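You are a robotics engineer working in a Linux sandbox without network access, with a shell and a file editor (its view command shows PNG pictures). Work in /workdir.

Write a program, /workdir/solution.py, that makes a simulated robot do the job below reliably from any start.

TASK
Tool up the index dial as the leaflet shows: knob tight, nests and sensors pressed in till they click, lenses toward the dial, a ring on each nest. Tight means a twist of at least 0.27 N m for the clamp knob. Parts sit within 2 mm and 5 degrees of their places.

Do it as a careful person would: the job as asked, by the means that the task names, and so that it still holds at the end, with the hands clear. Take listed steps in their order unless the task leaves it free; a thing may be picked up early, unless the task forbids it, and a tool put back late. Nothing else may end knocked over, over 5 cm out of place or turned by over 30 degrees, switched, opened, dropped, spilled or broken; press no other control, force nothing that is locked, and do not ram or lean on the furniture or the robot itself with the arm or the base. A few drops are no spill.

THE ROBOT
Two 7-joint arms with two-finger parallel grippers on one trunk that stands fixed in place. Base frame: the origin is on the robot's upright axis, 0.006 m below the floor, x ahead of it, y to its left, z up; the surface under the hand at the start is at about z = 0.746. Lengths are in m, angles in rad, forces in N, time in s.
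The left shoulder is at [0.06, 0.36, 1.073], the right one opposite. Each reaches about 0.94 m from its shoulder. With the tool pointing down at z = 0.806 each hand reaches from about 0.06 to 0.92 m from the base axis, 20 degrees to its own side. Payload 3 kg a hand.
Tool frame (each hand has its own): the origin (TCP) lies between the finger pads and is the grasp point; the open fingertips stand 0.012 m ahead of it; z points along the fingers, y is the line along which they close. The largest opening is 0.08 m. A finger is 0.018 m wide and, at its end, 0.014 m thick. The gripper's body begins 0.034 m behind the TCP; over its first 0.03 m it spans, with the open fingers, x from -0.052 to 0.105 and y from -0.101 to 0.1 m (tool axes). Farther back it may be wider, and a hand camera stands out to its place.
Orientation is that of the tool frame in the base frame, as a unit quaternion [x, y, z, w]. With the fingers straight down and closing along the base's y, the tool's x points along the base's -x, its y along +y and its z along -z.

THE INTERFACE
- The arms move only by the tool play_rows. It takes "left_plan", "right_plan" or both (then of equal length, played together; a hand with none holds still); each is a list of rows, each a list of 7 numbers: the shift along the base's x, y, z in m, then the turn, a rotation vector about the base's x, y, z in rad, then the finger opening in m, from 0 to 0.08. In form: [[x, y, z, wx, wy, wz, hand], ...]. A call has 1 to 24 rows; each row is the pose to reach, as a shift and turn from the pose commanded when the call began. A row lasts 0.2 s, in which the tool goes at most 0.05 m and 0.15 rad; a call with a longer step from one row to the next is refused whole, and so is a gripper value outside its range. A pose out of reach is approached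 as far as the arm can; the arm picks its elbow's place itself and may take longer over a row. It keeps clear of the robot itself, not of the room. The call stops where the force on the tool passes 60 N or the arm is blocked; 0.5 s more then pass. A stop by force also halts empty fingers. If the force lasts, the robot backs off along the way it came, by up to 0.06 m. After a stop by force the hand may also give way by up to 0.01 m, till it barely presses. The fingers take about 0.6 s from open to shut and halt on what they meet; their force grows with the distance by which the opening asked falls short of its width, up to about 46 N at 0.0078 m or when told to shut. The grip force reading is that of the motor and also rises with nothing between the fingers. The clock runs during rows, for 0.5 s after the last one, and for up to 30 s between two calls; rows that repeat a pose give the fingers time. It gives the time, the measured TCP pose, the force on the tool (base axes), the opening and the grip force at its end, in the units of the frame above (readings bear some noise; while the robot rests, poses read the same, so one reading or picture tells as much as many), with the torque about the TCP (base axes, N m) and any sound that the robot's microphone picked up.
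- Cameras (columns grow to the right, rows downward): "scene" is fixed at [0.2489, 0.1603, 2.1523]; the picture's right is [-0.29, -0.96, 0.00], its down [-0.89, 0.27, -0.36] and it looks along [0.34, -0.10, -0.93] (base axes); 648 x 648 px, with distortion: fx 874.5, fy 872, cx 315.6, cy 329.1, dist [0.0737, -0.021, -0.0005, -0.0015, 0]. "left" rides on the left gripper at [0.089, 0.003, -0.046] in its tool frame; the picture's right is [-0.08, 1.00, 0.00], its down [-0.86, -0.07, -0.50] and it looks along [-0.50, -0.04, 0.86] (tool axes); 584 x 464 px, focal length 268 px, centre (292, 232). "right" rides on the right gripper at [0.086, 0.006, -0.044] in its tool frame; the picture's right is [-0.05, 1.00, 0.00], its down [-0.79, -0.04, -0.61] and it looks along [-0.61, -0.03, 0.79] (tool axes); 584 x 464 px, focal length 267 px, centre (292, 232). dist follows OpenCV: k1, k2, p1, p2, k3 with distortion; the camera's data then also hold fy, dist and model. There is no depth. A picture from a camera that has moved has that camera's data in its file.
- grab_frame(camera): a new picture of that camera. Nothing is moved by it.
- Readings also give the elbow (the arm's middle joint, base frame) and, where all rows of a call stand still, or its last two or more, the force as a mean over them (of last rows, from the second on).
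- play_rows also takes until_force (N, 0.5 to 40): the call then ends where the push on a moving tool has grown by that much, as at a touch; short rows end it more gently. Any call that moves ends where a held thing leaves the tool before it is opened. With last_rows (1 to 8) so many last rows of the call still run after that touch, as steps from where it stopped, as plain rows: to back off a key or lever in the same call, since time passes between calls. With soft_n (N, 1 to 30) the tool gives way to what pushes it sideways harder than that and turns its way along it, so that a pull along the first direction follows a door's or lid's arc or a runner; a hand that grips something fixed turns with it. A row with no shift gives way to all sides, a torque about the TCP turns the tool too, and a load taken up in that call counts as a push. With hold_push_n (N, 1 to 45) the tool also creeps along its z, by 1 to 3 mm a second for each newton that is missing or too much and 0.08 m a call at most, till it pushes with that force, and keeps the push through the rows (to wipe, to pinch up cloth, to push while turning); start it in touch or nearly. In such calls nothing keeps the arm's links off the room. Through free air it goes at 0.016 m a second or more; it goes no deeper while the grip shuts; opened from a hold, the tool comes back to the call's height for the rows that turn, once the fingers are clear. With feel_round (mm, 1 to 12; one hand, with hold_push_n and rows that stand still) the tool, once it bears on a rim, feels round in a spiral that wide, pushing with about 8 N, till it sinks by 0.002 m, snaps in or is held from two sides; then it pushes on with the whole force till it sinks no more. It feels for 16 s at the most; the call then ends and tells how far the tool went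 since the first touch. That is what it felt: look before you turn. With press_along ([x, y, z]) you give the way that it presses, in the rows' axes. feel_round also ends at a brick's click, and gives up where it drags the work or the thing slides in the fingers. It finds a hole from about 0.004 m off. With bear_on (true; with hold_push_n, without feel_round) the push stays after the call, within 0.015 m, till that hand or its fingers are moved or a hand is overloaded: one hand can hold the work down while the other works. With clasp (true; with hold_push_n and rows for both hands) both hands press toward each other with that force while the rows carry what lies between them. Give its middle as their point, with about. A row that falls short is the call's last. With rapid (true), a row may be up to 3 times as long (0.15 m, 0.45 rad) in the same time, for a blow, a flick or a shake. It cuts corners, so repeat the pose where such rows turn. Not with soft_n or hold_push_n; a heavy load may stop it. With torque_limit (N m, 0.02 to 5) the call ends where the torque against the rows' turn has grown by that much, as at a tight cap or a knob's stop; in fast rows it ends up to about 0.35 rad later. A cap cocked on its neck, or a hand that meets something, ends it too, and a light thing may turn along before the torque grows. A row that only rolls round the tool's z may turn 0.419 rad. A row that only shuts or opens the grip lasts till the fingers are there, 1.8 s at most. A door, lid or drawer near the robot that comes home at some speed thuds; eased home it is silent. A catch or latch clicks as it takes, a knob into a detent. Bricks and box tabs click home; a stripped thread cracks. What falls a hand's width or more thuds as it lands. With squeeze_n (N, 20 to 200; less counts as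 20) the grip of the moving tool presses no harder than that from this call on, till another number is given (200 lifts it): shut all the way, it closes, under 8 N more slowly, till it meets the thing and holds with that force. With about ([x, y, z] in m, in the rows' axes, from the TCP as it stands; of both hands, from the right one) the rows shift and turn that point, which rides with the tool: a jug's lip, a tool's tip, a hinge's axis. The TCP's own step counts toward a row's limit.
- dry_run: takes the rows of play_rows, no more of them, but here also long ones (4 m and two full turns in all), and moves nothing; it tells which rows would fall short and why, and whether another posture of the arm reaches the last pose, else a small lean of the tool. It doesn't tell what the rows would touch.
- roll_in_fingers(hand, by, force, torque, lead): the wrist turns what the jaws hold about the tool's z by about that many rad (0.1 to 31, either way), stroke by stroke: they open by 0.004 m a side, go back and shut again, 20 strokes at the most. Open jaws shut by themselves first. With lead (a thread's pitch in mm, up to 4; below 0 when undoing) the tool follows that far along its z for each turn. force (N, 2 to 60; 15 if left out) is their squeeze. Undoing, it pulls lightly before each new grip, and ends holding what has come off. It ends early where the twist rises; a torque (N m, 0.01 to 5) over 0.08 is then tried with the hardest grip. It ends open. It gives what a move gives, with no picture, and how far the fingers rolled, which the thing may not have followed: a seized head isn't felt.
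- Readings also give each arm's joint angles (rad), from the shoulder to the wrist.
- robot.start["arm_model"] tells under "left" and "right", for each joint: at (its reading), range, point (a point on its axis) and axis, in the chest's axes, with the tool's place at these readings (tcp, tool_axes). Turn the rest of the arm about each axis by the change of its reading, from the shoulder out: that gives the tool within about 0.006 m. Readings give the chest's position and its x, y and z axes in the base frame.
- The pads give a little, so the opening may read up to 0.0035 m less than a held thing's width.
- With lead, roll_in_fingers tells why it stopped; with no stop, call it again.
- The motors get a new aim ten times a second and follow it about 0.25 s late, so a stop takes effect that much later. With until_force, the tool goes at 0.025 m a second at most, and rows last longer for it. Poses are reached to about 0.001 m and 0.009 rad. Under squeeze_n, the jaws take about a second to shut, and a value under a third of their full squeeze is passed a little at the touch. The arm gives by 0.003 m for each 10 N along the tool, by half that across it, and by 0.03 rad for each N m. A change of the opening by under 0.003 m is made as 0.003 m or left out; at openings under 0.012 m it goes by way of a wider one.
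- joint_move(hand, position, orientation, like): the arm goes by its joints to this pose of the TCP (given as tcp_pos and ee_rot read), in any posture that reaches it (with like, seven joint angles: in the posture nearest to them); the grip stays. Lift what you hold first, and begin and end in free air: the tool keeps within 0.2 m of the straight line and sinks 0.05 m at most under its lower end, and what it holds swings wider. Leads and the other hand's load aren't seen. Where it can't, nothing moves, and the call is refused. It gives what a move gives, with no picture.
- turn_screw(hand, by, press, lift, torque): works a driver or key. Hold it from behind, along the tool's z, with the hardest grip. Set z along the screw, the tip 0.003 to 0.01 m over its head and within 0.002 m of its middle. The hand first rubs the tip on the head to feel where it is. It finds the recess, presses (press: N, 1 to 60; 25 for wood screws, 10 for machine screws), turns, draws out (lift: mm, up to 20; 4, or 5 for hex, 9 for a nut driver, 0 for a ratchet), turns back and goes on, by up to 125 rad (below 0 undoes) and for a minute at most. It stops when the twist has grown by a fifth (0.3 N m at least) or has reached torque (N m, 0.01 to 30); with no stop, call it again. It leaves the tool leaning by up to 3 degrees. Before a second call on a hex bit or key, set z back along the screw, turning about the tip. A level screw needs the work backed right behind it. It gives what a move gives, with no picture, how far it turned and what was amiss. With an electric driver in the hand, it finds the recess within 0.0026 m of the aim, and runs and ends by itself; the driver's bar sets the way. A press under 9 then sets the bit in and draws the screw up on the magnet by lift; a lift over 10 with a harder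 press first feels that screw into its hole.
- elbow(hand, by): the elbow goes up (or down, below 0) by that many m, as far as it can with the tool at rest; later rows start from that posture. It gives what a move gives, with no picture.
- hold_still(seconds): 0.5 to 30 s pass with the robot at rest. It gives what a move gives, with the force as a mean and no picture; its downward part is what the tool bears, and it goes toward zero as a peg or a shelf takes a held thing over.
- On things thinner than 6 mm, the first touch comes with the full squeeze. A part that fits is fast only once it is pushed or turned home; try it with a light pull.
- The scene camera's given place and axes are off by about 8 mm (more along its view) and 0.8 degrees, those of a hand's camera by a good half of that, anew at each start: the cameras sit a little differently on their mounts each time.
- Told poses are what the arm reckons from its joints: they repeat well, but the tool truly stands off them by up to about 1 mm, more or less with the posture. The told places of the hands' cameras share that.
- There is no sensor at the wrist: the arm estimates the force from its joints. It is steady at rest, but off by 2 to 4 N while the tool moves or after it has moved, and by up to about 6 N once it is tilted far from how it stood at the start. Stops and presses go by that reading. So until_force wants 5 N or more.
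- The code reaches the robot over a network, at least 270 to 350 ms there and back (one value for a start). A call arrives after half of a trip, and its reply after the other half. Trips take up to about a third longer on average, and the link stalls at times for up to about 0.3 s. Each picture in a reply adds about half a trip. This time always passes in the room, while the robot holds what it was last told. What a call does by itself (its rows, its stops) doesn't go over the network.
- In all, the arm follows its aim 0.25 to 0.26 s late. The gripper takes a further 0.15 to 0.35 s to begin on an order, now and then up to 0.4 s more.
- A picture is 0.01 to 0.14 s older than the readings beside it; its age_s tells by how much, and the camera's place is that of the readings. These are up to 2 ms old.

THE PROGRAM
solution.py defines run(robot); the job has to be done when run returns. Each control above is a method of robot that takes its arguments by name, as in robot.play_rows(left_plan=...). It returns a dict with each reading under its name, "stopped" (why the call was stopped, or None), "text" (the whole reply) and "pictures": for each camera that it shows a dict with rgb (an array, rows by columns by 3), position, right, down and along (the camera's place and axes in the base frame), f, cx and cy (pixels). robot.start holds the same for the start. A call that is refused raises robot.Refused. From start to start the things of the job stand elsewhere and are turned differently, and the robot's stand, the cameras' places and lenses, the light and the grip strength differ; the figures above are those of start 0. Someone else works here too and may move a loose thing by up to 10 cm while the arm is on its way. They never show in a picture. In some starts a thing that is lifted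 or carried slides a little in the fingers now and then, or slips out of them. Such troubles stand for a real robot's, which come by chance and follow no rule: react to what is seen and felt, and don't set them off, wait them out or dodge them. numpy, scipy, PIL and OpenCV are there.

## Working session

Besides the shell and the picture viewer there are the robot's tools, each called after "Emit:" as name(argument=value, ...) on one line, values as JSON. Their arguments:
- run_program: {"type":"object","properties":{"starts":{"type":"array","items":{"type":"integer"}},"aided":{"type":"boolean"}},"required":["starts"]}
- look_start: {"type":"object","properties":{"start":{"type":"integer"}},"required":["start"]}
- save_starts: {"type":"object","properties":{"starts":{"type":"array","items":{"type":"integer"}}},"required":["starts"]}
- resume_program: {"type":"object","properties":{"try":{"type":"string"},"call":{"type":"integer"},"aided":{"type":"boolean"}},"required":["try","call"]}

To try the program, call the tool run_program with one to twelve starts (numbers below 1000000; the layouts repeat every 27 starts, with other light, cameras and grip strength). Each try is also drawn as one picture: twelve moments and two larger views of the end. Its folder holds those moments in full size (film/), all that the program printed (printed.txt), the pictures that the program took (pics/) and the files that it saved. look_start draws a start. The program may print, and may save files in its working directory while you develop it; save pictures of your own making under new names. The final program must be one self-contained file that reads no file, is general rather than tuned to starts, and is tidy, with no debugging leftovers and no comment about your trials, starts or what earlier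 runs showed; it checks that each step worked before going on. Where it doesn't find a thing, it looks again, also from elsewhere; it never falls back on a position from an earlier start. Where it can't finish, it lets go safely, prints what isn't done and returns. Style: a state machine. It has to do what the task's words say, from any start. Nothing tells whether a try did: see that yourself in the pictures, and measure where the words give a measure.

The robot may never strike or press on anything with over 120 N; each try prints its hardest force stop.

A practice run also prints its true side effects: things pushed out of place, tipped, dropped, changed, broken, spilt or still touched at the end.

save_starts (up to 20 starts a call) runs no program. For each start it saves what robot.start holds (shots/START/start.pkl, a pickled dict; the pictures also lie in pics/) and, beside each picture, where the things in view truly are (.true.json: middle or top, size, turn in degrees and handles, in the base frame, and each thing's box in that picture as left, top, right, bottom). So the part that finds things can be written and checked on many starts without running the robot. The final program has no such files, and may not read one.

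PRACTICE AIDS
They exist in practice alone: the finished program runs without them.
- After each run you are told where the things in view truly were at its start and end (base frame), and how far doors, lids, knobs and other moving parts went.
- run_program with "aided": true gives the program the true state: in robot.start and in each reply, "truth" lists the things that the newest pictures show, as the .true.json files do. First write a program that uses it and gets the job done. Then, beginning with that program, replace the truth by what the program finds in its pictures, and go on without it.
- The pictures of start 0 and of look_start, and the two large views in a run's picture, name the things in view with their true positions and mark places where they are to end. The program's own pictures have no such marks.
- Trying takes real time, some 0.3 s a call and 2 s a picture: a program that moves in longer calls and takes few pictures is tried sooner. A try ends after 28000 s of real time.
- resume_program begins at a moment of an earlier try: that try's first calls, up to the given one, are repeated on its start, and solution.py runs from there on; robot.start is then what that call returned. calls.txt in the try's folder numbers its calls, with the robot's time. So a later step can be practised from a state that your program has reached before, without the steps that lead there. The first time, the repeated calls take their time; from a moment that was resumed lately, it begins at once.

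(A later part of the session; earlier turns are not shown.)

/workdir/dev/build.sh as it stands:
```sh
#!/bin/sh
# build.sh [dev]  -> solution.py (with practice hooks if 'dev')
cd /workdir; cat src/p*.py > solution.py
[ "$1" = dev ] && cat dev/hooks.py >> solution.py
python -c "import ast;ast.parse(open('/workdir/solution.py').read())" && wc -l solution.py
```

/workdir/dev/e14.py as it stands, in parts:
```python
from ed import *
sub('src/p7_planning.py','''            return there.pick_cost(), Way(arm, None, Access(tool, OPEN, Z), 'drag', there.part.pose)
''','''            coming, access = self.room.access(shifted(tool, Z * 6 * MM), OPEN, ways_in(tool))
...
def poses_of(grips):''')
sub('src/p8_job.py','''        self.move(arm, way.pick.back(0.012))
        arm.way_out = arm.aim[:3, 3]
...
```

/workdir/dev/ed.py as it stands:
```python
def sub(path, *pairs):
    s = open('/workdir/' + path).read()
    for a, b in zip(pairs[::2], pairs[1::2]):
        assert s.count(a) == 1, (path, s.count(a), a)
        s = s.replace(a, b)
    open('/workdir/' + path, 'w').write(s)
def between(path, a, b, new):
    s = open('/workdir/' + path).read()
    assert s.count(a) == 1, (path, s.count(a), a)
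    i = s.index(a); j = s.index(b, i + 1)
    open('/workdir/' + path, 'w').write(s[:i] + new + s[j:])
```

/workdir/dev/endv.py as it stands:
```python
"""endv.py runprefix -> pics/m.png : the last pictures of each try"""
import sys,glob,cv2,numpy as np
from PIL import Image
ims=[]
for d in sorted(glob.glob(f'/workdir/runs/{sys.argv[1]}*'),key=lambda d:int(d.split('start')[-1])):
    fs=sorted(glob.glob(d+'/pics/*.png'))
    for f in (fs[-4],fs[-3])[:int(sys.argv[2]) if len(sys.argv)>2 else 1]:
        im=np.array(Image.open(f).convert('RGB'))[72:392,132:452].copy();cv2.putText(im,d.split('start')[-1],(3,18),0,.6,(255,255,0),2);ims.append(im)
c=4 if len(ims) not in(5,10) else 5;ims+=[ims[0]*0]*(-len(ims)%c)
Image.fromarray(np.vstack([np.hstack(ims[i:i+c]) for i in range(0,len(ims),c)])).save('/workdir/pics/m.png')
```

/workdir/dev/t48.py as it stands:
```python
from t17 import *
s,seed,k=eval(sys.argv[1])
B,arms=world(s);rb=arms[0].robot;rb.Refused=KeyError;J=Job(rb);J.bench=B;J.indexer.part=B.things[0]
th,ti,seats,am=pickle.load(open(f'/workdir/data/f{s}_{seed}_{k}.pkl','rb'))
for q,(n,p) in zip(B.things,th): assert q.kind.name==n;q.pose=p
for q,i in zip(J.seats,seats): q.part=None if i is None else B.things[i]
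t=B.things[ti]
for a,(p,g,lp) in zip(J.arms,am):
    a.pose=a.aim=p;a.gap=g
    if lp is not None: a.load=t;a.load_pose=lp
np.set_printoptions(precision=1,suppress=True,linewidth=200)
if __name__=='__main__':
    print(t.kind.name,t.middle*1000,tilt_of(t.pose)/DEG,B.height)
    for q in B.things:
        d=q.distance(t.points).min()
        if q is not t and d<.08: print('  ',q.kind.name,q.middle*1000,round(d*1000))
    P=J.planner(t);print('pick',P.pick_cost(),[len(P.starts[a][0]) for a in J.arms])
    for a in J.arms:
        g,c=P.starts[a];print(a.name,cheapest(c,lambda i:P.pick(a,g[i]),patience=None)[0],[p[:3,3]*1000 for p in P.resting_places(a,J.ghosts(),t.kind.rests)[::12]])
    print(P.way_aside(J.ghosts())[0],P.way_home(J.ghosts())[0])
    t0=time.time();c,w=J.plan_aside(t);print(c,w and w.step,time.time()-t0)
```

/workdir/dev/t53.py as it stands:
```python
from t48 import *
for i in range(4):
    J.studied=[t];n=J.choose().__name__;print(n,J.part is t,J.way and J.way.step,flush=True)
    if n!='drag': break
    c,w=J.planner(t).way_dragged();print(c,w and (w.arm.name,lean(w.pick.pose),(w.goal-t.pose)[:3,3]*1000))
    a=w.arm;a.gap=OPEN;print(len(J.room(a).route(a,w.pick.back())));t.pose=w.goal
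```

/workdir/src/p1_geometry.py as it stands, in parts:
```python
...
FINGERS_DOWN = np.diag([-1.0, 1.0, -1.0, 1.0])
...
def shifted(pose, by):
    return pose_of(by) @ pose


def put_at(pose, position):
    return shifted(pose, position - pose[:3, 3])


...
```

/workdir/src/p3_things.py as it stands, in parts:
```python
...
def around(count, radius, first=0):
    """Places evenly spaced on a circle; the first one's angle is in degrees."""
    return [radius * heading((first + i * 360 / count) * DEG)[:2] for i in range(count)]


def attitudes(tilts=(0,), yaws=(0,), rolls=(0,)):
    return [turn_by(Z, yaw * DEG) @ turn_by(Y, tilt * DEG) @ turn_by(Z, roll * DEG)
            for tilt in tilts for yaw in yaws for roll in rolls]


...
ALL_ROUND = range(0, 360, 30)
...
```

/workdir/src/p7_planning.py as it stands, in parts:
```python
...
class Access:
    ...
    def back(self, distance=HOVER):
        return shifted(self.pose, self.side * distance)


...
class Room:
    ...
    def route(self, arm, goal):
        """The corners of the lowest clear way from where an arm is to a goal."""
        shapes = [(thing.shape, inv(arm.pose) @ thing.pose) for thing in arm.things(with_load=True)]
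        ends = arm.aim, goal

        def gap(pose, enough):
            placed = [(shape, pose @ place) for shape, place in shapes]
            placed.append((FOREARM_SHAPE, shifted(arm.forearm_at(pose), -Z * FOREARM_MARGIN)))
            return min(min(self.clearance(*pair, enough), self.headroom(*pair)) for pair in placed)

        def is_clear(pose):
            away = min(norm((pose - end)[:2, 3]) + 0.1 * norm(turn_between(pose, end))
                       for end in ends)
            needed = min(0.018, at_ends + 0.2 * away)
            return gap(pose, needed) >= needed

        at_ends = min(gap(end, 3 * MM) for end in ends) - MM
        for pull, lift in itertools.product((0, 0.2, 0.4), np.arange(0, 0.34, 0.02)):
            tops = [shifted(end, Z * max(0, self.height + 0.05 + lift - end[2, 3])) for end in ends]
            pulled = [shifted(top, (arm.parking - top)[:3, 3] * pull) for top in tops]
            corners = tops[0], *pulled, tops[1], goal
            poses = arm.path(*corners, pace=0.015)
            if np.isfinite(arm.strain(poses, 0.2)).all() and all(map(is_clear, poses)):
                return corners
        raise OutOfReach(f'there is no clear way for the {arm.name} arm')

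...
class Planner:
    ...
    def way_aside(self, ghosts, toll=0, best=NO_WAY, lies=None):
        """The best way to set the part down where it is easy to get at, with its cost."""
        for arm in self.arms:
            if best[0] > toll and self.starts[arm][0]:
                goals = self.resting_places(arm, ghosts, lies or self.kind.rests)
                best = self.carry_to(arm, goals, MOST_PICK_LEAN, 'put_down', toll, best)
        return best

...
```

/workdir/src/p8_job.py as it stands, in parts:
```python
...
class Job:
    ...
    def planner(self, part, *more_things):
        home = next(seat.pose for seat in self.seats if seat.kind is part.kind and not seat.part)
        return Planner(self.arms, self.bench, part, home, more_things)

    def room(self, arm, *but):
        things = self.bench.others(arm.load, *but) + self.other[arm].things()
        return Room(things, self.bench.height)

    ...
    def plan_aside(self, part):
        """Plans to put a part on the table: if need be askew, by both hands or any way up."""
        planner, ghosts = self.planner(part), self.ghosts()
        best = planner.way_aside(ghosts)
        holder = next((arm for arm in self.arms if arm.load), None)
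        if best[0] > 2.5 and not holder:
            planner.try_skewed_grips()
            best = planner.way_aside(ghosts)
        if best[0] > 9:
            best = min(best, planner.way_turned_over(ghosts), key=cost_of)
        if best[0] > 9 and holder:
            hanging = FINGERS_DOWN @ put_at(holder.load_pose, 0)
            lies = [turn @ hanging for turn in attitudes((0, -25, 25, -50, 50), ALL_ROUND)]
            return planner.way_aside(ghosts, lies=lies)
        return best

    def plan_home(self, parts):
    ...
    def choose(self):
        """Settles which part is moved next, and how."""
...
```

```bash
cd /workdir/dev && python - <<'EOF'
from ed import *
sub('src/p7_planning.py','''        for pull, lift in itertools.product((0, 0.2, 0.4), np.arange(0, 0.34, 0.02)):
            tops = [shifted(end, Z * max(0, self.height + 0.05 + lift - end[2, 3])) for end in ends]
            pulled = [shifted(top, (arm.parking - top)[:3, 3] * pull) for top in tops]
            corners = tops[0], *pulled, tops[1], goal
''','''        firsts = [arm.aim] + [shifted(arm.aim, [*sidestep, 0]) for sidestep in around(8, 0.04)]
        levels = self.height + np.arange(0.05, 0.38, 0.02)
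        for first, pull, level in itertools.product(firsts, (0, 0.2, 0.4), levels):
            tops = [shifted(end, Z * max(0, level - end[2, 3])) for end in (first, goal)]
            pulled = [shifted(top, (arm.parking - top)[:3, 3] * pull) for top in tops]
            corners = first, tops[0], *pulled, tops[1], goal
''')
sub('src/p8_job.py','''        if best[0] > 9 and holder:
            hanging = FINGERS_DOWN @ put_at(holder.load_pose, 0)
            lies = [turn @ hanging for turn in attitudes((0, -25, 25, -50, 50), ALL_ROUND)]
            return planner.way_aside(ghosts, lies=lies)
        return best
''','''        if best[0] > 9:
            lie = put_at(FINGERS_DOWN @ holder.load_pose if holder else part.pose, 0)
            turns = attitudes((0, -25, 25, -50, 50) if holder else (0,), ALL_ROUND)
            best = planner.way_aside(ghosts, 6, best, [turn @ lie for turn in turns])
        return best
''')
EOF
cat > t55.py <<'EOF'
from t48 import *
a=[a for a in J.arms if a.load][0];n=J.choose().__name__;t0=time.time();print(n,np.array(J.room(a).route(a,J.way.end.back(.025)))[:,:3,3]*1000,time.time()-t0)
EOF
(for c in 67,3,12 74,3,12 ; do timeout 400 python t53.py $c; done) > /tmp/a.txt 2>&1 &
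timeout 300 python t55.py 77,3,18; for c in 78,3,2 75,3,2; do timeout 400 python t53.py $c; done; wait; cat /tmp/a.txt
```

```text
insert [[ 368.  -146.   803.5]
 [ 368.  -146.   883.3]
 [ 368.  -146.   883.3]
 [ 508.6  -86.   883.3]
 [ 508.6  -86.   883.3]
 [ 508.6  -86.   861.8]] 1.1093192100524902
drag True None
-0.22550934700699 ('left', 30, array([91.9, 77.1,  0. ]))
6
pick True hand_over
drag True None
0.6278328423249064 ('left', 36, array([-41. , 112.8,   0. ]))
6
pick True hand_over
pick True put_down
drag True None
5.962796149694149 ('right', 2, array([-13.7, -37.6,   0. ]))
6
pick True put_down
```

```bash
cd /workdir && dev/build.sh dev && cp solution.py data/sol_020.py; df -h . | tail -1; cat dev/lg.sh
```

```text
2449 solution.py
/dev/vda        252G  5.7G   76G   8% /
#!/bin/sh
# lg.sh tag from to [width]
d=$(ls -d /workdir/runs/*$1 | tail -1)
sed 's/ | stops so far.*//' $d/log.txt | awk -F'[][ ]' "\$2>=$2 && \$2<=$3" | sed -E 's/^\[([0-9]+) [0-9]+s\] */\1 /; s/ +/ /g; s/\[ /[/g; s/ \]/]/g; s/ cpu [0-9]+//' | cut -c1-${4:-260}
```

Emit:
run_program(starts=[93,100,86,101,107,104,92,88], aided=true)

```text
start 93: the program ran to its end; ended at 1415 s after 638 calls; force stops 0; side effects: none; picture: runs/020_start93/film.png
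truly, at the start (base frame, m): dial plate middle [0.507, 0.546, 0.76], turned -60.0 degrees; pull dowel middle [0.48, 0.695, 0.766], turned 76.0 degrees; pull dowel middle [0.415, 0.728, 0.766], turned 46.0 degrees; thick washer middle [0.34, 0.605, 0.751], turned -39.0 degrees; sample ring middle [0.736, 0.273, 0.766], turned 17.0 degrees; sample ring middle [0.778, 0.316, 0.766], turned 170.0 degrees; sample ring middle [0.777, 0.232, 0.766], turned -41.0 degrees; sample ring middle [0.819, 0.275, 0.766], turned -167.0 degrees; sample ring middle [0.818, 0.192, 0.766], turned -125.0 degrees; sample ring middle [0.86, 0.234, 0.766], turned 58.0 degrees; ring sensor middle [0.586, 0.157, 0.759], turned 139.0 degrees; clamp knob middle [0.437, 0.329, 0.761], turned -153.0 degrees; ring nest middle [0.502, 0.306, 0.764], turned -146.0 degrees; ring nest middle [0.838, 0.034, 0.764], turned -83.0 degrees; ring nest middle [0.785, -0.021, 0.764], turned 161.0 degrees; ring nest middle [0.652, 0.033, 0.764], turned 121.0 degrees
truly, at the end (base frame, m): dial plate middle [0.607, 0.36, 0.824], turned -52.0 degrees; pull dowel middle [0.638, 0.385, 0.82], turned 100.0 degrees; pull dowel middle [0.575, 0.335, 0.82], turned 75.0 degrees; thick washer middle [0.607, 0.36, 0.841], turned -34.0 degrees; sample ring middle [0.563, 0.417, 0.839], turned 152.0 degrees; sample ring middle [0.633, 0.427, 0.839], turned -89.0 degrees; sample ring middle [0.536, 0.349, 0.839], turned 16.0 degrees; sample ring middle [0.58, 0.293, 0.839], turned 152.0 degrees; sample ring middle [0.651, 0.303, 0.839], turned -97.0 degrees; sample ring middle [0.678, 0.37, 0.839], turned -63.0 degrees; ring sensor middle [0.676, 0.463, 0.827], turned -52.0 degrees; ring sensor middle [0.723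, 0.404, 0.827], turned -51.0 degrees; clamp knob middle [0.606, 0.359, 0.86], turned -125.0 degrees; ring nest middle [0.536, 0.35, 0.829], turned -60.0 degrees; ring nest middle [0.678, 0.37, 0.829], turned 148.0 degrees; ring nest middle [0.652, 0.303, 0.829], turned -24.0 degrees
The index dial is tooled up.

start 100: the program ran to its end; ended at 1508 s after 650 calls; force stops 0; side effects: none; picture: runs/020_start100/film.png
truly, at the start (base frame, m): dial plate middle [0.697, -0.009, 0.761], turned -114.0 degrees; pull dowel middle [0.56, -0.229, 0.767], turned 32.0 degrees; pull dowel middle [0.912, 0.126, 0.767], turned -18.0 degrees; thick washer middle [0.551, 0.171, 0.752], turned 104.0 degrees; sample ring middle [0.722, -0.366, 0.767], turned 4.0 degrees; sample ring middle [0.776, -0.393, 0.767], turned -116.0 degrees; sample ring middle [0.697, -0.418, 0.767], turned 52.0 degrees; sample ring middle [0.75, -0.445, 0.767], turned 4.0 degrees; sample ring middle [0.671, -0.47, 0.767], turned 80.0 degrees; sample ring middle [0.725, -0.497, 0.767], turned 57.0 degrees; ring sensor middle [0.697, 0.139, 0.756], turned -11.0 degrees; ring sensor middle [0.503, -0.026, 0.756], turned 98.0 degrees; clamp knob middle [0.638, 0.175, 0.762], turned 145.0 degrees; ring nest middle [0.483, -0.32, 0.765], turned 3.0 degrees; ring nest middle [0.829, -0.155, 0.765], turned 166.0 degrees; ring nest middle [0.687, -0.316, 0.766], turned 137.0 degrees
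truly, at the end (base frame, m): dial plate middle [0.643, -0.205, 0.825], turned -96.0 degrees; pull dowel middle [0.603, -0.201, 0.821], turned -105.0 degrees; pull dowel middle [0.683, -0.208, 0.821], turned -11.0 degrees; thick washer middle [0.643, -0.204, 0.842], turned 69.0 degrees; sample ring middle [0.577, -0.235, 0.841], turned -48.0 degrees; sample ring middle [0.702, -0.247, 0.841], turned -37.0 degrees; sample ring middle [0.636, -0.276, 0.841], turned 72.0 degrees; sample ring middle [0.708, -0.175, 0.841], turned 18.0 degrees; sample ring middle [0.65, -0.133, 0.841], turned 114.0 degrees; sample ring middle [0.585, -0.163, 0.841], turned 133.0 degrees; ring sensor middle [0.764, -0.178, 0.828], turned -95.0 degrees; ring sensor middle [0.757, -0.254, 0.828], turned -95.0 degrees; clamp knob middle [0.643, -0.204, 0.861], turned 91.0 degrees; ring nest middle [0.65, -0.133, 0.83], turned 33.0 degrees; ring nest middle [0.636, -0.276, 0.83], turned -59.0 degrees; ring nest middle [0.577, -0.234, 0.83], turned 95.0 degrees
Trouble in "insert": the nest left the right hand
The index dial is tooled up.

start 86: the program ran to its end; ended at 1610 s after 685 calls; force stops 0; side effects: none; picture: runs/020_start86/film.png
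truly, at the start (base frame, m): dial plate middle [0.523, 0.209, 0.744], turned 173.0 degrees; pull dowel middle [0.319, 0.204, 0.749], turned 135.0 degrees; pull dowel middle [0.672, 0.239, 0.749], turned 65.0 degrees; thick washer middle [0.303, 0.114, 0.735], turned 1.0 degrees; sample ring middle [0.53, -0.165, 0.75], turned 83.0 degrees; sample ring middle [0.587, -0.184, 0.75], turned -73.0 degrees; sample ring middle [0.512, -0.22, 0.75], turned -173.0 degrees; sample ring middle [0.569, -0.239, 0.75], turned -150.0 degrees; sample ring middle [0.493, -0.275, 0.75], turned -108.0 degrees; sample ring middle [0.55, -0.294, 0.75], turned -30.0 degrees; ring sensor middle [0.305, 0.01, 0.738], turned 167.0 degrees; ring sensor middle [0.424, -0.142, 0.738], turned 106.0 degrees; clamp knob middle [0.51, 0.416, 0.745], turned -72.0 degrees; ring nest middle [0.297, -0.11, 0.748], turned 70.0 degrees; ring nest middle [0.632, -0.054, 0.748], turned -156.0 degrees; ring nest middle [0.493, -0.39, 0.748], turned 140.0 degrees
truly, at the end (base frame, m): dial plate middle [0.45, -0.044, 0.808], turned 86.0 degrees; pull dowel middle [0.41, -0.04, 0.804], turned 141.0 degrees; pull dowel middle [0.489, -0.046, 0.804], turned 100.0 degrees; thick washer middle [0.449, -0.044, 0.825], turned -53.0 degrees; sample ring middle [0.514, -0.012, 0.823], turned 141.0 degrees; sample ring middle [0.455, 0.029, 0.823], turned -94.0 degrees; sample ring middle [0.39, -0.003, 0.823], turned -3.0 degrees; sample ring middle [0.444, -0.116, 0.823], turned -140.0 degrees; sample ring middle [0.385, -0.074, 0.823], turned -164.0 degrees; sample ring middle [0.51, -0.084, 0.823], turned -44.0 degrees; ring sensor middle [0.57, -0.015, 0.811], turned -94.0 degrees; ring sensor middle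 [0.564, -0.091, 0.811], turned -95.0 degrees; clamp knob middle [0.448, -0.043, 0.844], turned 166.0 degrees; ring nest middle [0.385, -0.075, 0.812], turned -81.0 degrees; ring nest middle [0.515, -0.012, 0.812], turned -1.0 degrees; ring nest middle [0.455, 0.028, 0.812], turned 179.0 degrees
Trouble in "pick": the nest is not where it was
The index dial is tooled up.

start 101: the program ran to its end; ended at 1862 s after 785 calls; force stops 0; side effects: none; picture: runs/020_start101/film.png
truly, at the start (base frame, m): dial plate middle [0.535, 0.13, 0.753], turned -105.0 degrees; pull dowel middle [0.456, 0.27, 0.759], turned -168.0 degrees; pull dowel middle [0.375, 0.029, 0.759], turned 10.0 degrees; thick washer middle [0.324, -0.022, 0.744], turned 105.0 degrees; sample ring middle [0.555, -0.239, 0.759], turned -136.0 degrees; sample ring middle [0.615, -0.234, 0.759], turned -86.0 degrees; sample ring middle [0.56, -0.297, 0.759], turned -45.0 degrees; sample ring middle [0.62, -0.292, 0.759], turned 86.0 degrees; sample ring middle [0.564, -0.354, 0.759], turned -159.0 degrees; sample ring middle [0.624, -0.35, 0.759], turned 75.0 degrees; ring sensor middle [0.381, 0.346, 0.748], turned 71.0 degrees; ring sensor middle [0.38, 0.263, 0.748], turned 14.0 degrees; clamp knob middle [0.526, 0.372, 0.754], turned 74.0 degrees; ring nest middle [0.33, -0.074, 0.757], turned -1.0 degrees; ring nest middle [0.406, -0.454, 0.757], turned -99.0 degrees; ring nest middle [0.642, -0.474, 0.757], turned -110.0 degrees
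truly, at the end (base frame, m): dial plate middle [0.467, -0.079, 0.817], turned -85.0 degrees; pull dowel middle [0.507, -0.076, 0.813], turned 109.0 degrees; pull dowel middle [0.427, -0.083, 0.813], turned -74.0 degrees; thick washer middle [0.468, -0.079, 0.834], turned 42.0 degrees; sample ring middle [0.408, -0.121, 0.833], turned -38.0 degrees; sample ring middle [0.474, -0.151, 0.833], turned -73.0 degrees; sample ring middle [0.532, -0.109, 0.833], turned 25.0 degrees; sample ring middle [0.525, -0.038, 0.833], turned 102.0 degrees; sample ring middle [0.461, -0.008, 0.832], turned -125.0 degrees; sample ring middle [0.401, -0.049, 0.832], turned 157.0 degrees; ring sensor middle [0.582, -0.032, 0.82], turned -85.0 degrees; ring sensor middle [0.588, -0.108, 0.82], turned -86.0 degrees; clamp knob middle [0.469, -0.08, 0.853], turned -15.0 degrees; ring nest middle [0.402, -0.049, 0.822], turned 92.0 degrees; ring nest middle [0.532, -0.11, 0.822], turned -94.0 degrees; ring nest middle [0.408, -0.121, 0.822], turned -102.0 degrees
Trouble in "insert": the sensor left the left hand
Trouble in "insert": the right arm was stopped in row 18 (right hand): the held thing left the tool; the commanded pose is now the measured one
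Trouble in "insert": the nest left the right hand
The index dial is tooled up.

start 107: the program ran to its end; ended at 1309 s after 563 calls; force stops 0; side effects: none; picture: runs/020_start107/film.png
truly, at the start (base frame, m): dial plate middle [0.595, 0.158, 0.744], turned -63.0 degrees; pull dowel middle [0.424, 0.032, 0.749], turned -80.0 degrees; pull dowel middle [0.444, 0.315, 0.749], turned -31.0 degrees; thick washer middle [0.531, 0.334, 0.735], turned -153.0 degrees; sample ring middle [0.577, -0.185, 0.75], turned -86.0 degrees; sample ring middle [0.637, -0.181, 0.75], turned 117.0 degrees; sample ring middle [0.581, -0.242, 0.75], turned 135.0 degrees; sample ring middle [0.641, -0.238, 0.75], turned -139.0 degrees; sample ring middle [0.585, -0.3, 0.75], turned -86.0 degrees; sample ring middle [0.645, -0.296, 0.75], turned 21.0 degrees; ring sensor middle [0.384, 0.302, 0.738], turned -101.0 degrees; ring sensor middle [0.559, 0.343, 0.743], turned 16.0 degrees; clamp knob middle [0.69, 0.334, 0.745], turned -73.0 degrees; ring nest middle [0.729, -0.092, 0.748], turned -83.0 degrees; ring nest middle [0.377, -0.279, 0.748], turned 101.0 degrees; ring nest middle [0.542, -0.418, 0.748], turned -172.0 degrees
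truly, at the end (base frame, m): dial plate middle [0.536, -0.042, 0.807], turned -88.0 degrees; pull dowel middle [0.575, -0.041, 0.804], turned 178.0 degrees; pull dowel middle [0.495, -0.044, 0.803], turned -123.0 degrees; thick washer middle [0.536, -0.042, 0.825], turned 81.0 degrees; sample ring middle [0.533, 0.03, 0.823], turned -98.0 degrees; sample ring middle [0.597, -0.005, 0.823], turned 52.0 degrees; sample ring middle [0.472, -0.009, 0.823], turned -159.0 degrees; sample ring middle [0.474, -0.08, 0.823], turned -129.0 degrees; sample ring middle [0.538, -0.114, 0.823], turned -60.0 degrees; sample ring middle [0.599, -0.077, 0.823], turned 97.0 degrees; ring sensor middle [0.652, -0.001, 0.811], turned -88.0 degrees; ring sensor middle [0.654, -0.077, 0.811], turned -88.0 degrees; clamp knob middle [0.534, -0.043, 0.844], turned -160.0 degrees; ring nest middle [0.597, -0.004, 0.812], turned -39.0 degrees; ring nest middle [0.475, -0.081, 0.812], turned 149.0 degrees; ring nest middle [0.472, -0.009, 0.812], turned -69.0 degrees
The index dial is tooled up.

start 104: the program ran to its end; ended at 1755 s after 780 calls; force stops 0; side effects: none; picture: runs/020_start104/film.png
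truly, at the start (base frame, m): dial plate middle [0.567, 0.219, 0.746], turned 14.0 degrees; pull dowel middle [0.466, 0.087, 0.752], turned -83.0 degrees; pull dowel middle [0.551, 0.371, 0.752], turned -74.0 degrees; thick washer middle [0.452, 0.291, 0.738], turned -93.0 degrees; sample ring middle [0.463, -0.215, 0.753], turned -79.0 degrees; sample ring middle [0.522, -0.204, 0.753], turned 39.0 degrees; sample ring middle [0.474, -0.272, 0.753], turned -56.0 degrees; sample ring middle [0.533, -0.261, 0.753], turned 103.0 degrees; sample ring middle [0.485, -0.329, 0.753], turned -69.0 degrees; sample ring middle [0.544, -0.318, 0.753], turned 162.0 degrees; ring sensor middle [0.584, 0.055, 0.741], turned 46.0 degrees; ring sensor middle [0.456, 0.046, 0.747], turned -96.0 degrees; clamp knob middle [0.463, 0.415, 0.748], turned 88.0 degrees; ring nest middle [0.422, -0.147, 0.751], turned -152.0 degrees; ring nest middle [0.611, -0.234, 0.751], turned 165.0 degrees; ring nest middle [0.605, -0.349, 0.751], turned -138.0 degrees
truly, at the end (base frame, m): dial plate middle [0.45, -0.044, 0.81], turned -96.0 degrees; pull dowel middle [0.49, -0.048, 0.806], turned -137.0 degrees; pull dowel middle [0.41, -0.04, 0.806], turned -57.0 degrees; thick washer middle [0.45, -0.043, 0.828], turned -108.0 degrees; sample ring middle [0.457, 0.028, 0.826], turned -34.0 degrees; sample ring middle [0.516, -0.014, 0.826], turned 145.0 degrees; sample ring middle [0.391, -0.001, 0.826], turned -19.0 degrees; sample ring middle [0.384, -0.072, 0.826], turned 86.0 degrees; sample ring middle [0.442, -0.115, 0.826], turned -139.0 degrees; sample ring middle [0.508, -0.086, 0.826], turned 142.0 degrees; ring sensor middle [0.564, -0.094, 0.813], turned -96.0 degrees;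 ring sensor middle [0.572, -0.018, 0.813], turned -96.0 degrees; clamp knob middle [0.452, -0.043, 0.847], turned 23.0 degrees; ring nest middle [0.516, -0.015, 0.815], turned 116.0 degrees; ring nest middle [0.458, 0.028, 0.815], turned 154.0 degrees; ring nest middle [0.392, -0.001, 0.815], turned -84.0 degrees
Trouble in "insert": the nest left the left hand
The index dial is tooled up.

start 92: the program ran to its end; ended at 1634 s after 693 calls; force stops 0; side effects: none; picture: runs/020_start92/film.png
truly, at the start (base frame, m): dial plate middle [0.742, 0.143, 0.75], turned -2.0 degrees; pull dowel middle [0.53, 0.129, 0.756], turned -134.0 degrees; pull dowel middle [0.592, 0.008, 0.756], turned -124.0 degrees; thick washer middle [0.672, 0.366, 0.741], turned 14.0 degrees; sample ring middle [0.771, -0.218, 0.756], turned -82.0 degrees; sample ring middle [0.83, -0.21, 0.756], turned -82.0 degrees; sample ring middle [0.778, -0.275, 0.756], turned 69.0 degrees; sample ring middle [0.838, -0.268, 0.756], turned -82.0 degrees; sample ring middle [0.786, -0.333, 0.756], turned -150.0 degrees; sample ring middle [0.845, -0.325, 0.756], turned 88.0 degrees; ring sensor middle [0.572, 0.362, 0.745], turned -174.0 degrees; ring sensor middle [0.865, -0.015, 0.745], turned -24.0 degrees; clamp knob middle [0.777, 0.35, 0.751], turned -102.0 degrees; ring nest middle [0.581, -0.075, 0.754], turned -15.0 degrees; ring nest middle [0.592, -0.156, 0.754], turned 35.0 degrees; ring nest middle [0.852, -0.448, 0.754], turned 105.0 degrees
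truly, at the end (base frame, m): dial plate middle [0.702, -0.062, 0.814], turned -86.0 degrees; pull dowel middle [0.662, -0.065, 0.81], turned 151.0 degrees; pull dowel middle [0.742, -0.059, 0.81], turned -60.0 degrees; thick washer middle [0.701, -0.061, 0.831], turned 7.0 degrees; sample ring middle [0.761, -0.021, 0.829], turned -148.0 degrees; sample ring middle [0.697, 0.01, 0.829], turned -94.0 degrees; sample ring middle [0.637, -0.03, 0.829], turned 145.0 degrees; sample ring middle [0.642, -0.102, 0.829], turned -76.0 degrees; sample ring middle [0.707, -0.134, 0.829], turned -134.0 degrees; sample ring middle [0.767, -0.093, 0.829], turned 162.0 degrees; ring sensor middle [0.816, -0.015, 0.817], turned -86.0 degrees; ring sensor middle [0.822, -0.09, 0.817], turned -85.0 degrees; clamp knob middle [0.7, -0.061, 0.85], turned 171.0 degrees; ring nest middle [0.642, -0.102, 0.819], turned 159.0 degrees; ring nest middle [0.767, -0.093, 0.819], turned -27.0 degrees; ring nest middle [0.707, -0.133, 0.819], turned -132.0 degrees
Trouble in "insert": the nest left the right hand
The index dial is tooled up.

start 88: the program ran to its end; ended at 1788 s after 744 calls; force stops 0; side effects: none; picture: runs/020_start88/film.png
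truly, at the start (base frame, m): dial plate middle [0.541, 0.146, 0.75], turned -103.0 degrees; pull dowel middle [0.281, 0.288, 0.756], turned -67.0 degrees; pull dowel middle [0.306, -0.055, 0.756], turned 175.0 degrees; thick washer middle [0.397, 0.331, 0.741], turned -45.0 degrees; sample ring middle [0.534, -0.229, 0.756], turned -53.0 degrees; sample ring middle [0.594, -0.226, 0.756], turned 74.0 degrees; sample ring middle [0.538, -0.287, 0.756], turned 89.0 degrees; sample ring middle [0.598, -0.284, 0.756], turned -87.0 degrees; sample ring middle [0.541, -0.345, 0.756], turned -87.0 degrees; sample ring middle [0.601, -0.342, 0.756], turned -42.0 degrees; ring sensor middle [0.561, -0.152, 0.755], turned -92.0 degrees; ring sensor middle [0.382, 0.021, 0.745], turned 19.0 degrees; clamp knob middle [0.504, 0.304, 0.751], turned 56.0 degrees; ring nest middle [0.479, -0.487, 0.754], turned -57.0 degrees; ring nest middle [0.392, -0.264, 0.761], turned -13.0 degrees; ring nest middle [0.34, -0.196, 0.754], turned 139.0 degrees
truly, at the end (base frame, m): dial plate middle [0.464, -0.079, 0.814], turned -86.0 degrees; pull dowel middle [0.423, -0.082, 0.81], turned -177.0 degrees; thick washer middle [0.463, -0.08, 0.831], turned -92.0 degrees; sample ring middle [0.404, -0.12, 0.829], turned 57.0 degrees; sample ring middle [0.469, -0.151, 0.829], turned 66.0 degrees; sample ring middle [0.528, -0.111, 0.829], turned 45.0 degrees; sample ring middle [0.523, -0.039, 0.829], turned -76.0 degrees; sample ring middle [0.459, -0.007, 0.829], turned -60.0 degrees; sample ring middle [0.399, -0.048, 0.829], turned 29.0 degrees; ring sensor middle [0.579, -0.034, 0.817], turned -86.0 degrees; ring sensor middle [0.584, -0.11, 0.817], turned -86.0 degrees; clamp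 knob middle [0.465, -0.079, 0.85], turned 19.0 degrees; ring nest middle [0.523, -0.039, 0.819], turned 9.0 degrees; ring nest middle [0.528, -0.111, 0.819], turned 38.0 degrees; ring nest middle [0.399, -0.047, 0.819], turned 59.0 degrees; ring nest middle [0.404, -0.119, 0.819], turned -64.0 degrees
Trouble in "pick": the nest is not where it was
The index dial is tooled up.
```

```bash
cd /workdir && for d in runs/020_*; do echo $d snaps $(grep -c -i "snap" $d/log.txt) press $(grep -c "== press" $d/log.txt) $(tail -1 $d/log.txt); grep -B6 "TROUBLE.*left the" $d/log.txt | sed 's/ | stops so far.*//' | sed -E 's/ +/ /g' | cut -c1-200 | grep -v "confirm_part\|feel_to"; done
```

```text
runs/020_start100 snaps 8 press 2 [650 1508s] end cpu 148
[433 1097s] grip lag [0.3 0.2 0. ] F [ 1.4 0.7 -0.7] gap 36.2
[435 1100s] == insert nest cpu 118
[436 1104s] >> play_rows heard: thud | stopped in row 13 (right hand): the held thing left the tool; the commanded pose is now the measured one
[436 1104s] !! TROUBLE Trouble('the nest left the right hand')
runs/020_start101 snaps 8 press 2 [785 1862s] end cpu 211
[258 733s] load best off plan [1.5 0.4] est-true [-0.9 -0.8 -0.3] tilt 57.6/58
[258 733s] == choose sensor cpu 91
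[258 733s] sensor at [590.1 285.2 840.7] tilt 58: left insert w24 c0.0 tcp [-3.6 0.2 45. ] lean -,15 open 0 to [580.9 -31.8 797.7]
[258 733s] == insert sensor cpu 91
[259 736s] elbow right [-1.9 -1. 2.4 1.3 1.3 0.9 -1.5] [-2. -0.9 2.7 1.3 1.1 0.8 -1.4]
[262 745s] >> play_rows heard: thud | stopped in row 11 (left hand): the held thing left the tool; the commanded pose is now the measured one
[262 745s] !! TROUBLE Trouble('the sensor left the left hand')
--
[405 1091s] grip lag [ 0.1 -0.3 0.4] F [ 0.5 1.1 -1. ] gap 36.7
[407 1094s] == insert nest cpu 143
[408 1095s] elbow right [-0.7 0.6 0.5 2. -0.4 0.6 -0.4] [-0.5 0.6 0.3 2. -0.3 0.6 -0.5]
[409 1100s] >> play_rows stopped in row 18 (right hand): the held thing left the tool; the commanded pose is now the measured one
[409 1100s] !! TROUBLE Trouble('the right arm was stopped in row 18 (right hand): the held thing left the tool; the commanded pose is now the measured one')
--
[507 1312s] grip lag [-0.1 -0.2 -0.2] F [-0.3 1.2 -1.2] gap 36.7
[509 1315s] == insert nest cpu 176
[510 1317s] elbow right [-2.5 -1.1 2.2 1.4 1.1 1.3 0.8] [-2.7 -0.9 2.6 1.4 0.8 1.1 0.9]
[511 1322s] >> play_rows heard: thud | stopped in row 20 (right hand): the held thing left the tool; the commanded pose is now the measured one
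[511 1322s] !! TROUBLE Trouble('the nest left the right hand')
runs/020_start104 snaps 8 press 7 [780 1755s] end cpu 166
[520 1260s] grip lag [-0. -0.7 0.3] F [-0.6 0.6 2.9] gap 36.3
[522 1263s] == insert nest cpu 143
[523 1265s] elbow left [ 0.2 0.3 0.7 2.6 -1.1 0.5 -0.9] [ 0.5 0.2 0.4 2.6 -1. 0.4 -1. ]
[524 1268s] >> play_rows stopped in row 12 (left hand): the held thing left the tool; the commanded pose is now the measured one
[524 1268s] !! TROUBLE Trouble('the nest left the left hand')
runs/020_start107 snaps 8 press 2 [563 1309s] end cpu 136
runs/020_start86 snaps 8 press 2 [685 1610s] end cpu 223
runs/020_start88 snaps 8 press 2 [744 1788s] end cpu 208
runs/020_start92 snaps 8 press 2 [693 1634s] end cpu 224
[459 1185s] grip lag [ 0.7 -0.2 -0.1] F [ 1. -0.3 1.7] gap 36.6
[461 1188s] == insert nest cpu 198
[462 1193s] >> play_rows stopped in row 20 (right hand): the held thing left the tool; the commanded pose is now the measured one
[462 1193s] !! TROUBLE Trouble('the nest left the right hand')
runs/020_start93 snaps 8 press 2 [638 1415s] end cpu 145
```

```bash
cd /workdir/dev && python endv.py 020
```

```text
(no output)
```

View /workdir/pics/m.png

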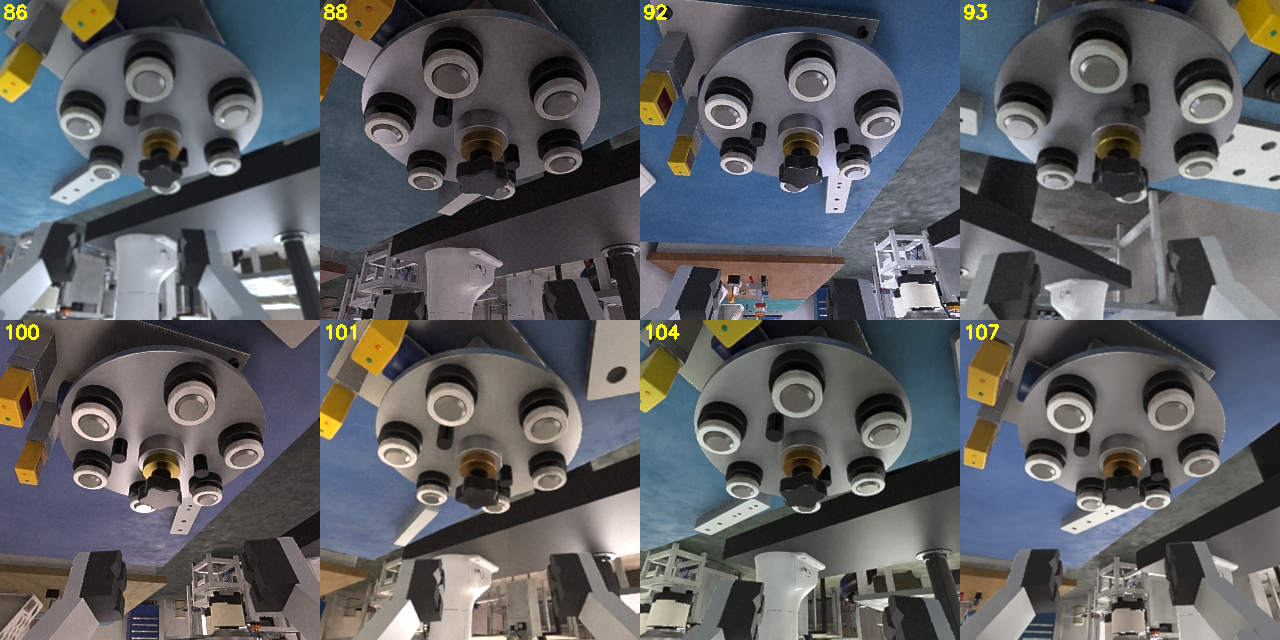

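```bash
cd /workdir && for d in runs/01[4-9]_* runs/020_*; do [ -f $d/log.txt ] && awk -v d=$(basename $d) '/== /{st=$0} / at \[.*tilt/{pl=$0} /held thing left/&&/>>/{gsub(/ +/," ",pl);gsub(/ +/," ",st);match($0,/row [0-9]+/);print d, substr(st,1,34),substr($0,RSTART,RLENGTH), ($0~/thud/?"thud":""), "|", substr(pl,index(pl,"at ["),150)}' $d/log.txt; done
```

```text
015_start74 [431 1091s] == pick nest cpu 121 row 2  | at [330.4 -73.3 757.4] tilt 0: left insert w22 c0.5 tcp [ 0. 0. 35.] lean 0,0 open 42 to [ 473.3 -150.5 804.2]
018_start94 [495 1221s] == pick nest cpu 197 row 2  | at [448.1 29.6 756.4] tilt 0: right insert w38 c0.8 tcp [-2.2 0.6 25.7] lean 15,15 open 58 to [636.9 -0.7 803.8]
018_start95 [186 415s] == pick washer cpu 94 row 6  | at [808.1 405. 749.7] tilt 0: left insert w34 c1.0 tcp [ 0. 0. 16.] lean 0,0 open 54 to [538.8 44.9 834.9]
018_start95 [375 994s] == insert nest cpu 123 row 7 thud | at [ 723. -225. 761.4] tilt 6: right insert w38 c0.4 tcp [ 0. 0. 23.] lean 6,0 open 58 to [535.2 -26.9 808.9]
018_start95 [464 1210s] == insert nest cpu 168 row 16 thud | at [ 359.3 -325. 760.5] tilt 0: right insert w38 c0.8 tcp [ 0. 2.3 25.7] lean 15,15 open 58 to [542.4 116.7 808.9]
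019_start100 [182 411s] == put_down dowel cpu 6 row 10  | at [913.3 126.1 766.3] tilt 0: left put_down w14 c0.6 tcp [-3. 3. 39.2] lean 45,45 open 34 to [665. 15. 748.]
019_start82 [366 959s] == pick nest cpu 91 row 2  | at [517.3 74.7 756.3] tilt 0: right insert w38 c0.4 tcp [ 0. 0. 23.] lean 0,0 open 58 to [721.8 20. 803.1]
020_start100 [435 1100s] == insert nest cpu 118 row 13 thud | at [ 500.4 -537.4 763.5] tilt 0: right insert w38 c0.8 tcp [ 1.2 2. 25.7] lean 15,15 open 58 to [ 709.3 -175.7 812.2]
020_start101 [258 733s] == insert sensor cpu 91 row 11 thud | at [590.1 285.2 840.7] tilt 58: left insert w24 c0.0 tcp [-3.6 0.2 45. ] lean -,15 open 0 to [580.9 -31.8 797.7]
020_start101 [407 1094s] == insert nest cpu 143 row 18  | at [ 641.9 -473.7 756.7] tilt 0: right insert w38 c0.4 tcp [ 0. 0. 23.] lean 0,0 open 58 to [ 407.8 -121.1 804.2]
020_start101 [509 1315s] == insert nest cpu 176 row 20 thud | at [ 759.6 -303.1 757. ] tilt 0: right insert w38 c0.8 tcp [ 1.2 -2. 25.7] lean 15,15 open 58 to [525.1 -37.9 804.2]
020_start104 [522 1263s] == insert nest cpu 143 row 12  | at [306.2 14.7 751.2] tilt 0: left insert w38 c0.8 tcp [ 2.2 0.6 25.7] lean 15,15 open 58 to [384.1 -72.6 797.9]
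020_start92 [461 1188s] == insert nest cpu 198 row 20  | at [ 665.2 -585.8 754.4] tilt 0: right insert w38 c0.4 tcp [ 0. 0. 23.] lean 0,0 open 58 to [ 642.8 -101.7 801.1]
```

```bash
cd /workdir; for d in runs/018_* runs/019_* runs/020_*; do [ -f $d/log.txt ] && echo $(basename $d) slips $(grep -c ">>.*held thing left" $d/log.txt) off-plan: $(grep "load best off plan" $d/log.txt | sed -E 's/.*off plan \[ *([0-9.]+) +([0-9.]+) *\].*/\1 \2/' | awk '$1>2.5||$2>5{printf "%s/%s ",$1,$2}') ; done
```

```text
018_start105 slips 0 off-plan: 4.7/0.3 5.9/1.1
018_start81 slips 0 off-plan: 2.4/7.6 1.8/6.1
018_start82 slips 0 off-plan:
018_start83 slips 0 off-plan:
018_start85 slips 0 off-plan: 1.4/10.9 1.7/10.6
018_start87 slips 0 off-plan:
018_start91 slips 0 off-plan:
018_start93 slips 0 off-plan:
018_start94 slips 1 off-plan: 3.3/1.6 3.6/2.6
018_start95 slips 3 off-plan:
018_start96 slips 0 off-plan:
018_start97 slips 0 off-plan: 3.4/10.8 3.3/11.2 2.9/11.3 3./11.3 3.1/11.8 3.3/11.5 5.6/16. 2.6/19.7 6.8/5.5
019_start100 slips 1 off-plan: 3./3.7 3.1/1.5 _wrap(Job,/'refit_load',
019_start103 slips 0 off-plan: 1./5.7
019_start81 slips 0 off-plan: 2.9/12.2 8.9/28. 3.9/1.4
019_start82 slips 1 off-plan:
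019_start91 slips 0 off-plan: 3./5.9
019_start93 slips 0 off-plan: 2.6/5.2
019_start97 slips 0 off-plan: 11.5/29.6 10.2/28.4 8.4/18.1
019_start98 slips 0 off-plan: 5.9/24.8 1.4/22.6
019_start99 slips 0 off-plan: 6.4/37.1
020_start100 slips 1 off-plan:
020_start101 slips 3 off-plan: 2.7/4.3 2.6/2.4 3.6/6.2
020_start104 slips 1 off-plan: 1.4/9.1 1.5/10.2 3.8/1.9
020_start107 slips 0 off-plan: 7.6/22.8
020_start86 slips 0 off-plan: 3.3/2.5
020_start88 slips 0 off-plan: 3.5/7.6
020_start92 slips 1 off-plan:
020_start93 slips 0 off-plan:
```

```bash
cd /workdir && for s in 018_start94 019_start82 020_start92 020_start104 018_start95; do echo "-- $s"; grep -B5 -A3 ">>.*held thing left" runs/$s/log.txt | sed 's/ | stops so far.*//' | sed -E 's/ +/ /g' | cut -c1-170; done; echo; cat runs/020_*/log.txt | grep -E " (nest|ring) at .*insert" | sed -E 's/.* (nest|ring) at .*(w[0-9]+ c[0-9.]+).*/\1 \2/' | sort | uniq -c
```

```text
-- 018_start94
[499 1231s] confirm_part nest v[99] share 0.59 col 0.98 moved [ 0.9 -0.7 0.4] [ 0. 0. -0.] 
[501 1237s] feel_to False lag [-0.1 0.3 0.6] F [ 1.7 -0.5 -0.3] gap 57.7
[502 1237s] confirm_part nest v[100] share 0.44 col 0.98 moved [-0. -0. 0.4] [ 0. -0. 0.] 
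[503 1240s] grip lag [0.2 0.4 0.5] F [ 0.7 -1. 0.4] gap 36.9
[504 1242s] feel_to False lag [0.5 0.2 0.6] F [ 2.6 -3.3 -0.6] gap 36.9
[505 1243s] >> play_rows stopped in row 2 (right hand): the held thing left the tool; the commanded pose is now the measured one
[505 1243s] !! TROUBLE Trouble('the right arm was stopped in row 2 (right hand): the held thing left the tool; the commanded pose is now the measured one')
[505 1243s] == recover nest cpu 198
[507 1247s] == search nest cpu 198
-- 019_start82
[369 967s] confirm_part nest v[72] share 0.52 col 0.98 moved [-1.3 -0.7 -0. ] [-0. -0. 0.] est-true [-0.9 -1. 0.2] tilt 0.0/0
[371 974s] feel_to False lag [-0.1 -0.1 -0. ] F [-0.1 -1.6 0.9] gap 58.0
[372 974s] confirm_part nest v[73] share 0.50 col 0.98 moved [-0.3 -0.1 -0. ] [-0. 0. -0.] est-true [-1.2 -1.1 0.2] tilt 0.0/0
[373 976s] grip lag [-0.2 -0. 0.2] F [ 0.1 -1.3 1. ] gap 36.5
[374 978s] feel_to False lag [-0.2 0.2 0.3] F [ 0.3 -1.4 -1. ] gap 36.5
[375 980s] >> play_rows stopped in row 2 (right hand): the held thing left the tool; the commanded pose is now the measured one
[375 980s] !! TROUBLE Trouble('the nest left the right hand')
[375 980s] == recover nest cpu 91
[377 984s] == search nest cpu 91
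-- 020_start92
[457 1182s] feel_to False lag [ 0.6 -0.2 -0.4] F [ 0.8 -0.4 1.9] gap 57.7
[458 1182s] confirm_part nest v[89] share 0.55 col 0.98 moved [-0.3 0.1 0.1] [-0. -0. -0.1] est-true [-0.4 0.4 0.6] tilt 0.0/0
[459 1185s] grip lag [ 0.7 -0.2 -0.1] F [ 1. -0.3 1.7] gap 36.6
[460 1187s] feel_to False lag [ 0. -0.2 0. ] F [ 1.4 -2.8 -1.7] gap 36.6
[461 1188s] == insert nest cpu 198
[462 1193s] >> play_rows stopped in row 20 (right hand): the held thing left the tool; the commanded pose is now the measured one
[462 1193s] !! TROUBLE Trouble('the nest left the right hand')
[462 1193s] == recover nest cpu 199
[464 1197s] == search nest cpu 199
-- 020_start104
[519 1257s] confirm_part nest v[95] share 0.56 col 0.97 moved [-0. 0.1 0.3] [-0. -0. 0.] 
[520 1260s] grip lag [-0. -0.7 0.3] F [-0.6 0.6 2.9] gap 36.3
[521 1262s] feel_to False lag [-0.3 0. 0.3] F [-1.1 1.5 -2.1] gap 36.3
[522 1263s] == insert nest cpu 143
[523 1265s] elbow left [ 0.2 0.3 0.7 2.6 -1.1 0.5 -0.9] [ 0.5 0.2 0.4 2.6 -1. 0.4 -1. ]
[524 1268s] >> play_rows stopped in row 12 (left hand): the held thing left the tool; the commanded pose is now the measured one
[524 1268s] !! TROUBLE Trouble('the nest left the left hand')
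[524 1268s] == recover nest cpu 143
[526 1272s] == search nest cpu 143
-- 018_start95
[188 420s] elbow left [-1.9 -0.6 2.4 2. 0.5 0.8 -0.3] [-2.3 -0.4 2.9 2. 0.2 0.7 -0.1]
[190 423s] confirm_part washer v[34] share 0.69 col 0.89 moved [-0.5 -0.4 -0. ] [-0. -0.1 -0. ] est-true [-0.5 0.7 0.7] tilt 0.1/0
[192 429s] feel_to False lag [-0. -0.1 -0.2] F [-0.2 -0.1 2. ] gap 54.0
[193 429s] confirm_part washer v[35] share 0.61 col 0.90 moved [ 0.1 0.1 -0.1] [-0.1 -0. 0. ] est-true [-0.4 0.7 0.6] tilt 0.1/0
[194 432s] grip lag [-0. -0.2 0.1] F [ 0.1 -0.5 2.1] gap 33.1
[195 434s] >> play_rows stopped in row 6 (left hand): the held thing left the tool; the commanded pose is now the measured one
[195 434s] !! TROUBLE Trouble('the left arm was stopped in row 6 (left hand): the held thing left the tool; the commanded pose is now the measured one')
[195 434s] == recover washer cpu 94
[198 439s] == search washer cpu 94
--
[372 988s] confirm_part nest v[69] share 0.27 col 0.96 moved [-0.1 0.5 0.1] [ 0. 0. -0.] 
[373 991s] grip lag [-0.4 0. -0.4] F [ 1. -0.6 1.5] gap 37.4
[374 993s] feel_to False lag [ 0.3 -0.1 -0.3] F [-0.4 -1.2 -1.5] gap 37.4
[375 994s] == insert nest cpu 123
[376 996s] elbow right [-0.3 0.8 0.5 1.7 -0.6 0.7 -0.4] [ 0. 0.7 0.2 1.8 -0.3 0.6 -0.6]
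[377 998s] >> play_rows heard: thud | stopped in row 7 (right hand): the held thing left the tool; the commanded pose is now the measured one
[377 998s] !! TROUBLE Trouble('the nest left the right hand')
[377 998s] == recover nest cpu 123
[379 1002s] == search nest cpu 123
--
[460 1204s] feel_to False lag [-0.1 -0.2 0.7] F [ 0. -0.3 2.1] gap 58.1
[461 1204s] confirm_part nest v[87] share 0.43 col 0.93 moved [-0.2 -0.4 0.3] [ 0. 0.1 -0. ] 
[462 1207s] grip lag [-0.2 -0.2 0.8] F [ 0. -0.3 2.1] gap 36.5
[463 1209s] feel_to False lag [ 0.3 -0. 0.2] F [0.1 0.6 0.5] gap 36.5
[464 1210s] == insert nest cpu 168
[465 1214s] >> play_rows heard: thud | stopped in row 16 (right hand): the held thing left the tool; the commanded pose is now the measured one
[465 1214s] !! TROUBLE Trouble('the right arm was stopped in row 16 (right hand): the held thing left the tool; the commanded pose is now the measured one')
[465 1214s] == recover nest cpu 168
[467 1218s] == search nest cpu 168

      1 nest w22 c1.4
     27 nest w38 c0.4
     26 nest w38 c0.8
     47 ring w32 c0.1
      1 ring w32 c0.5
```

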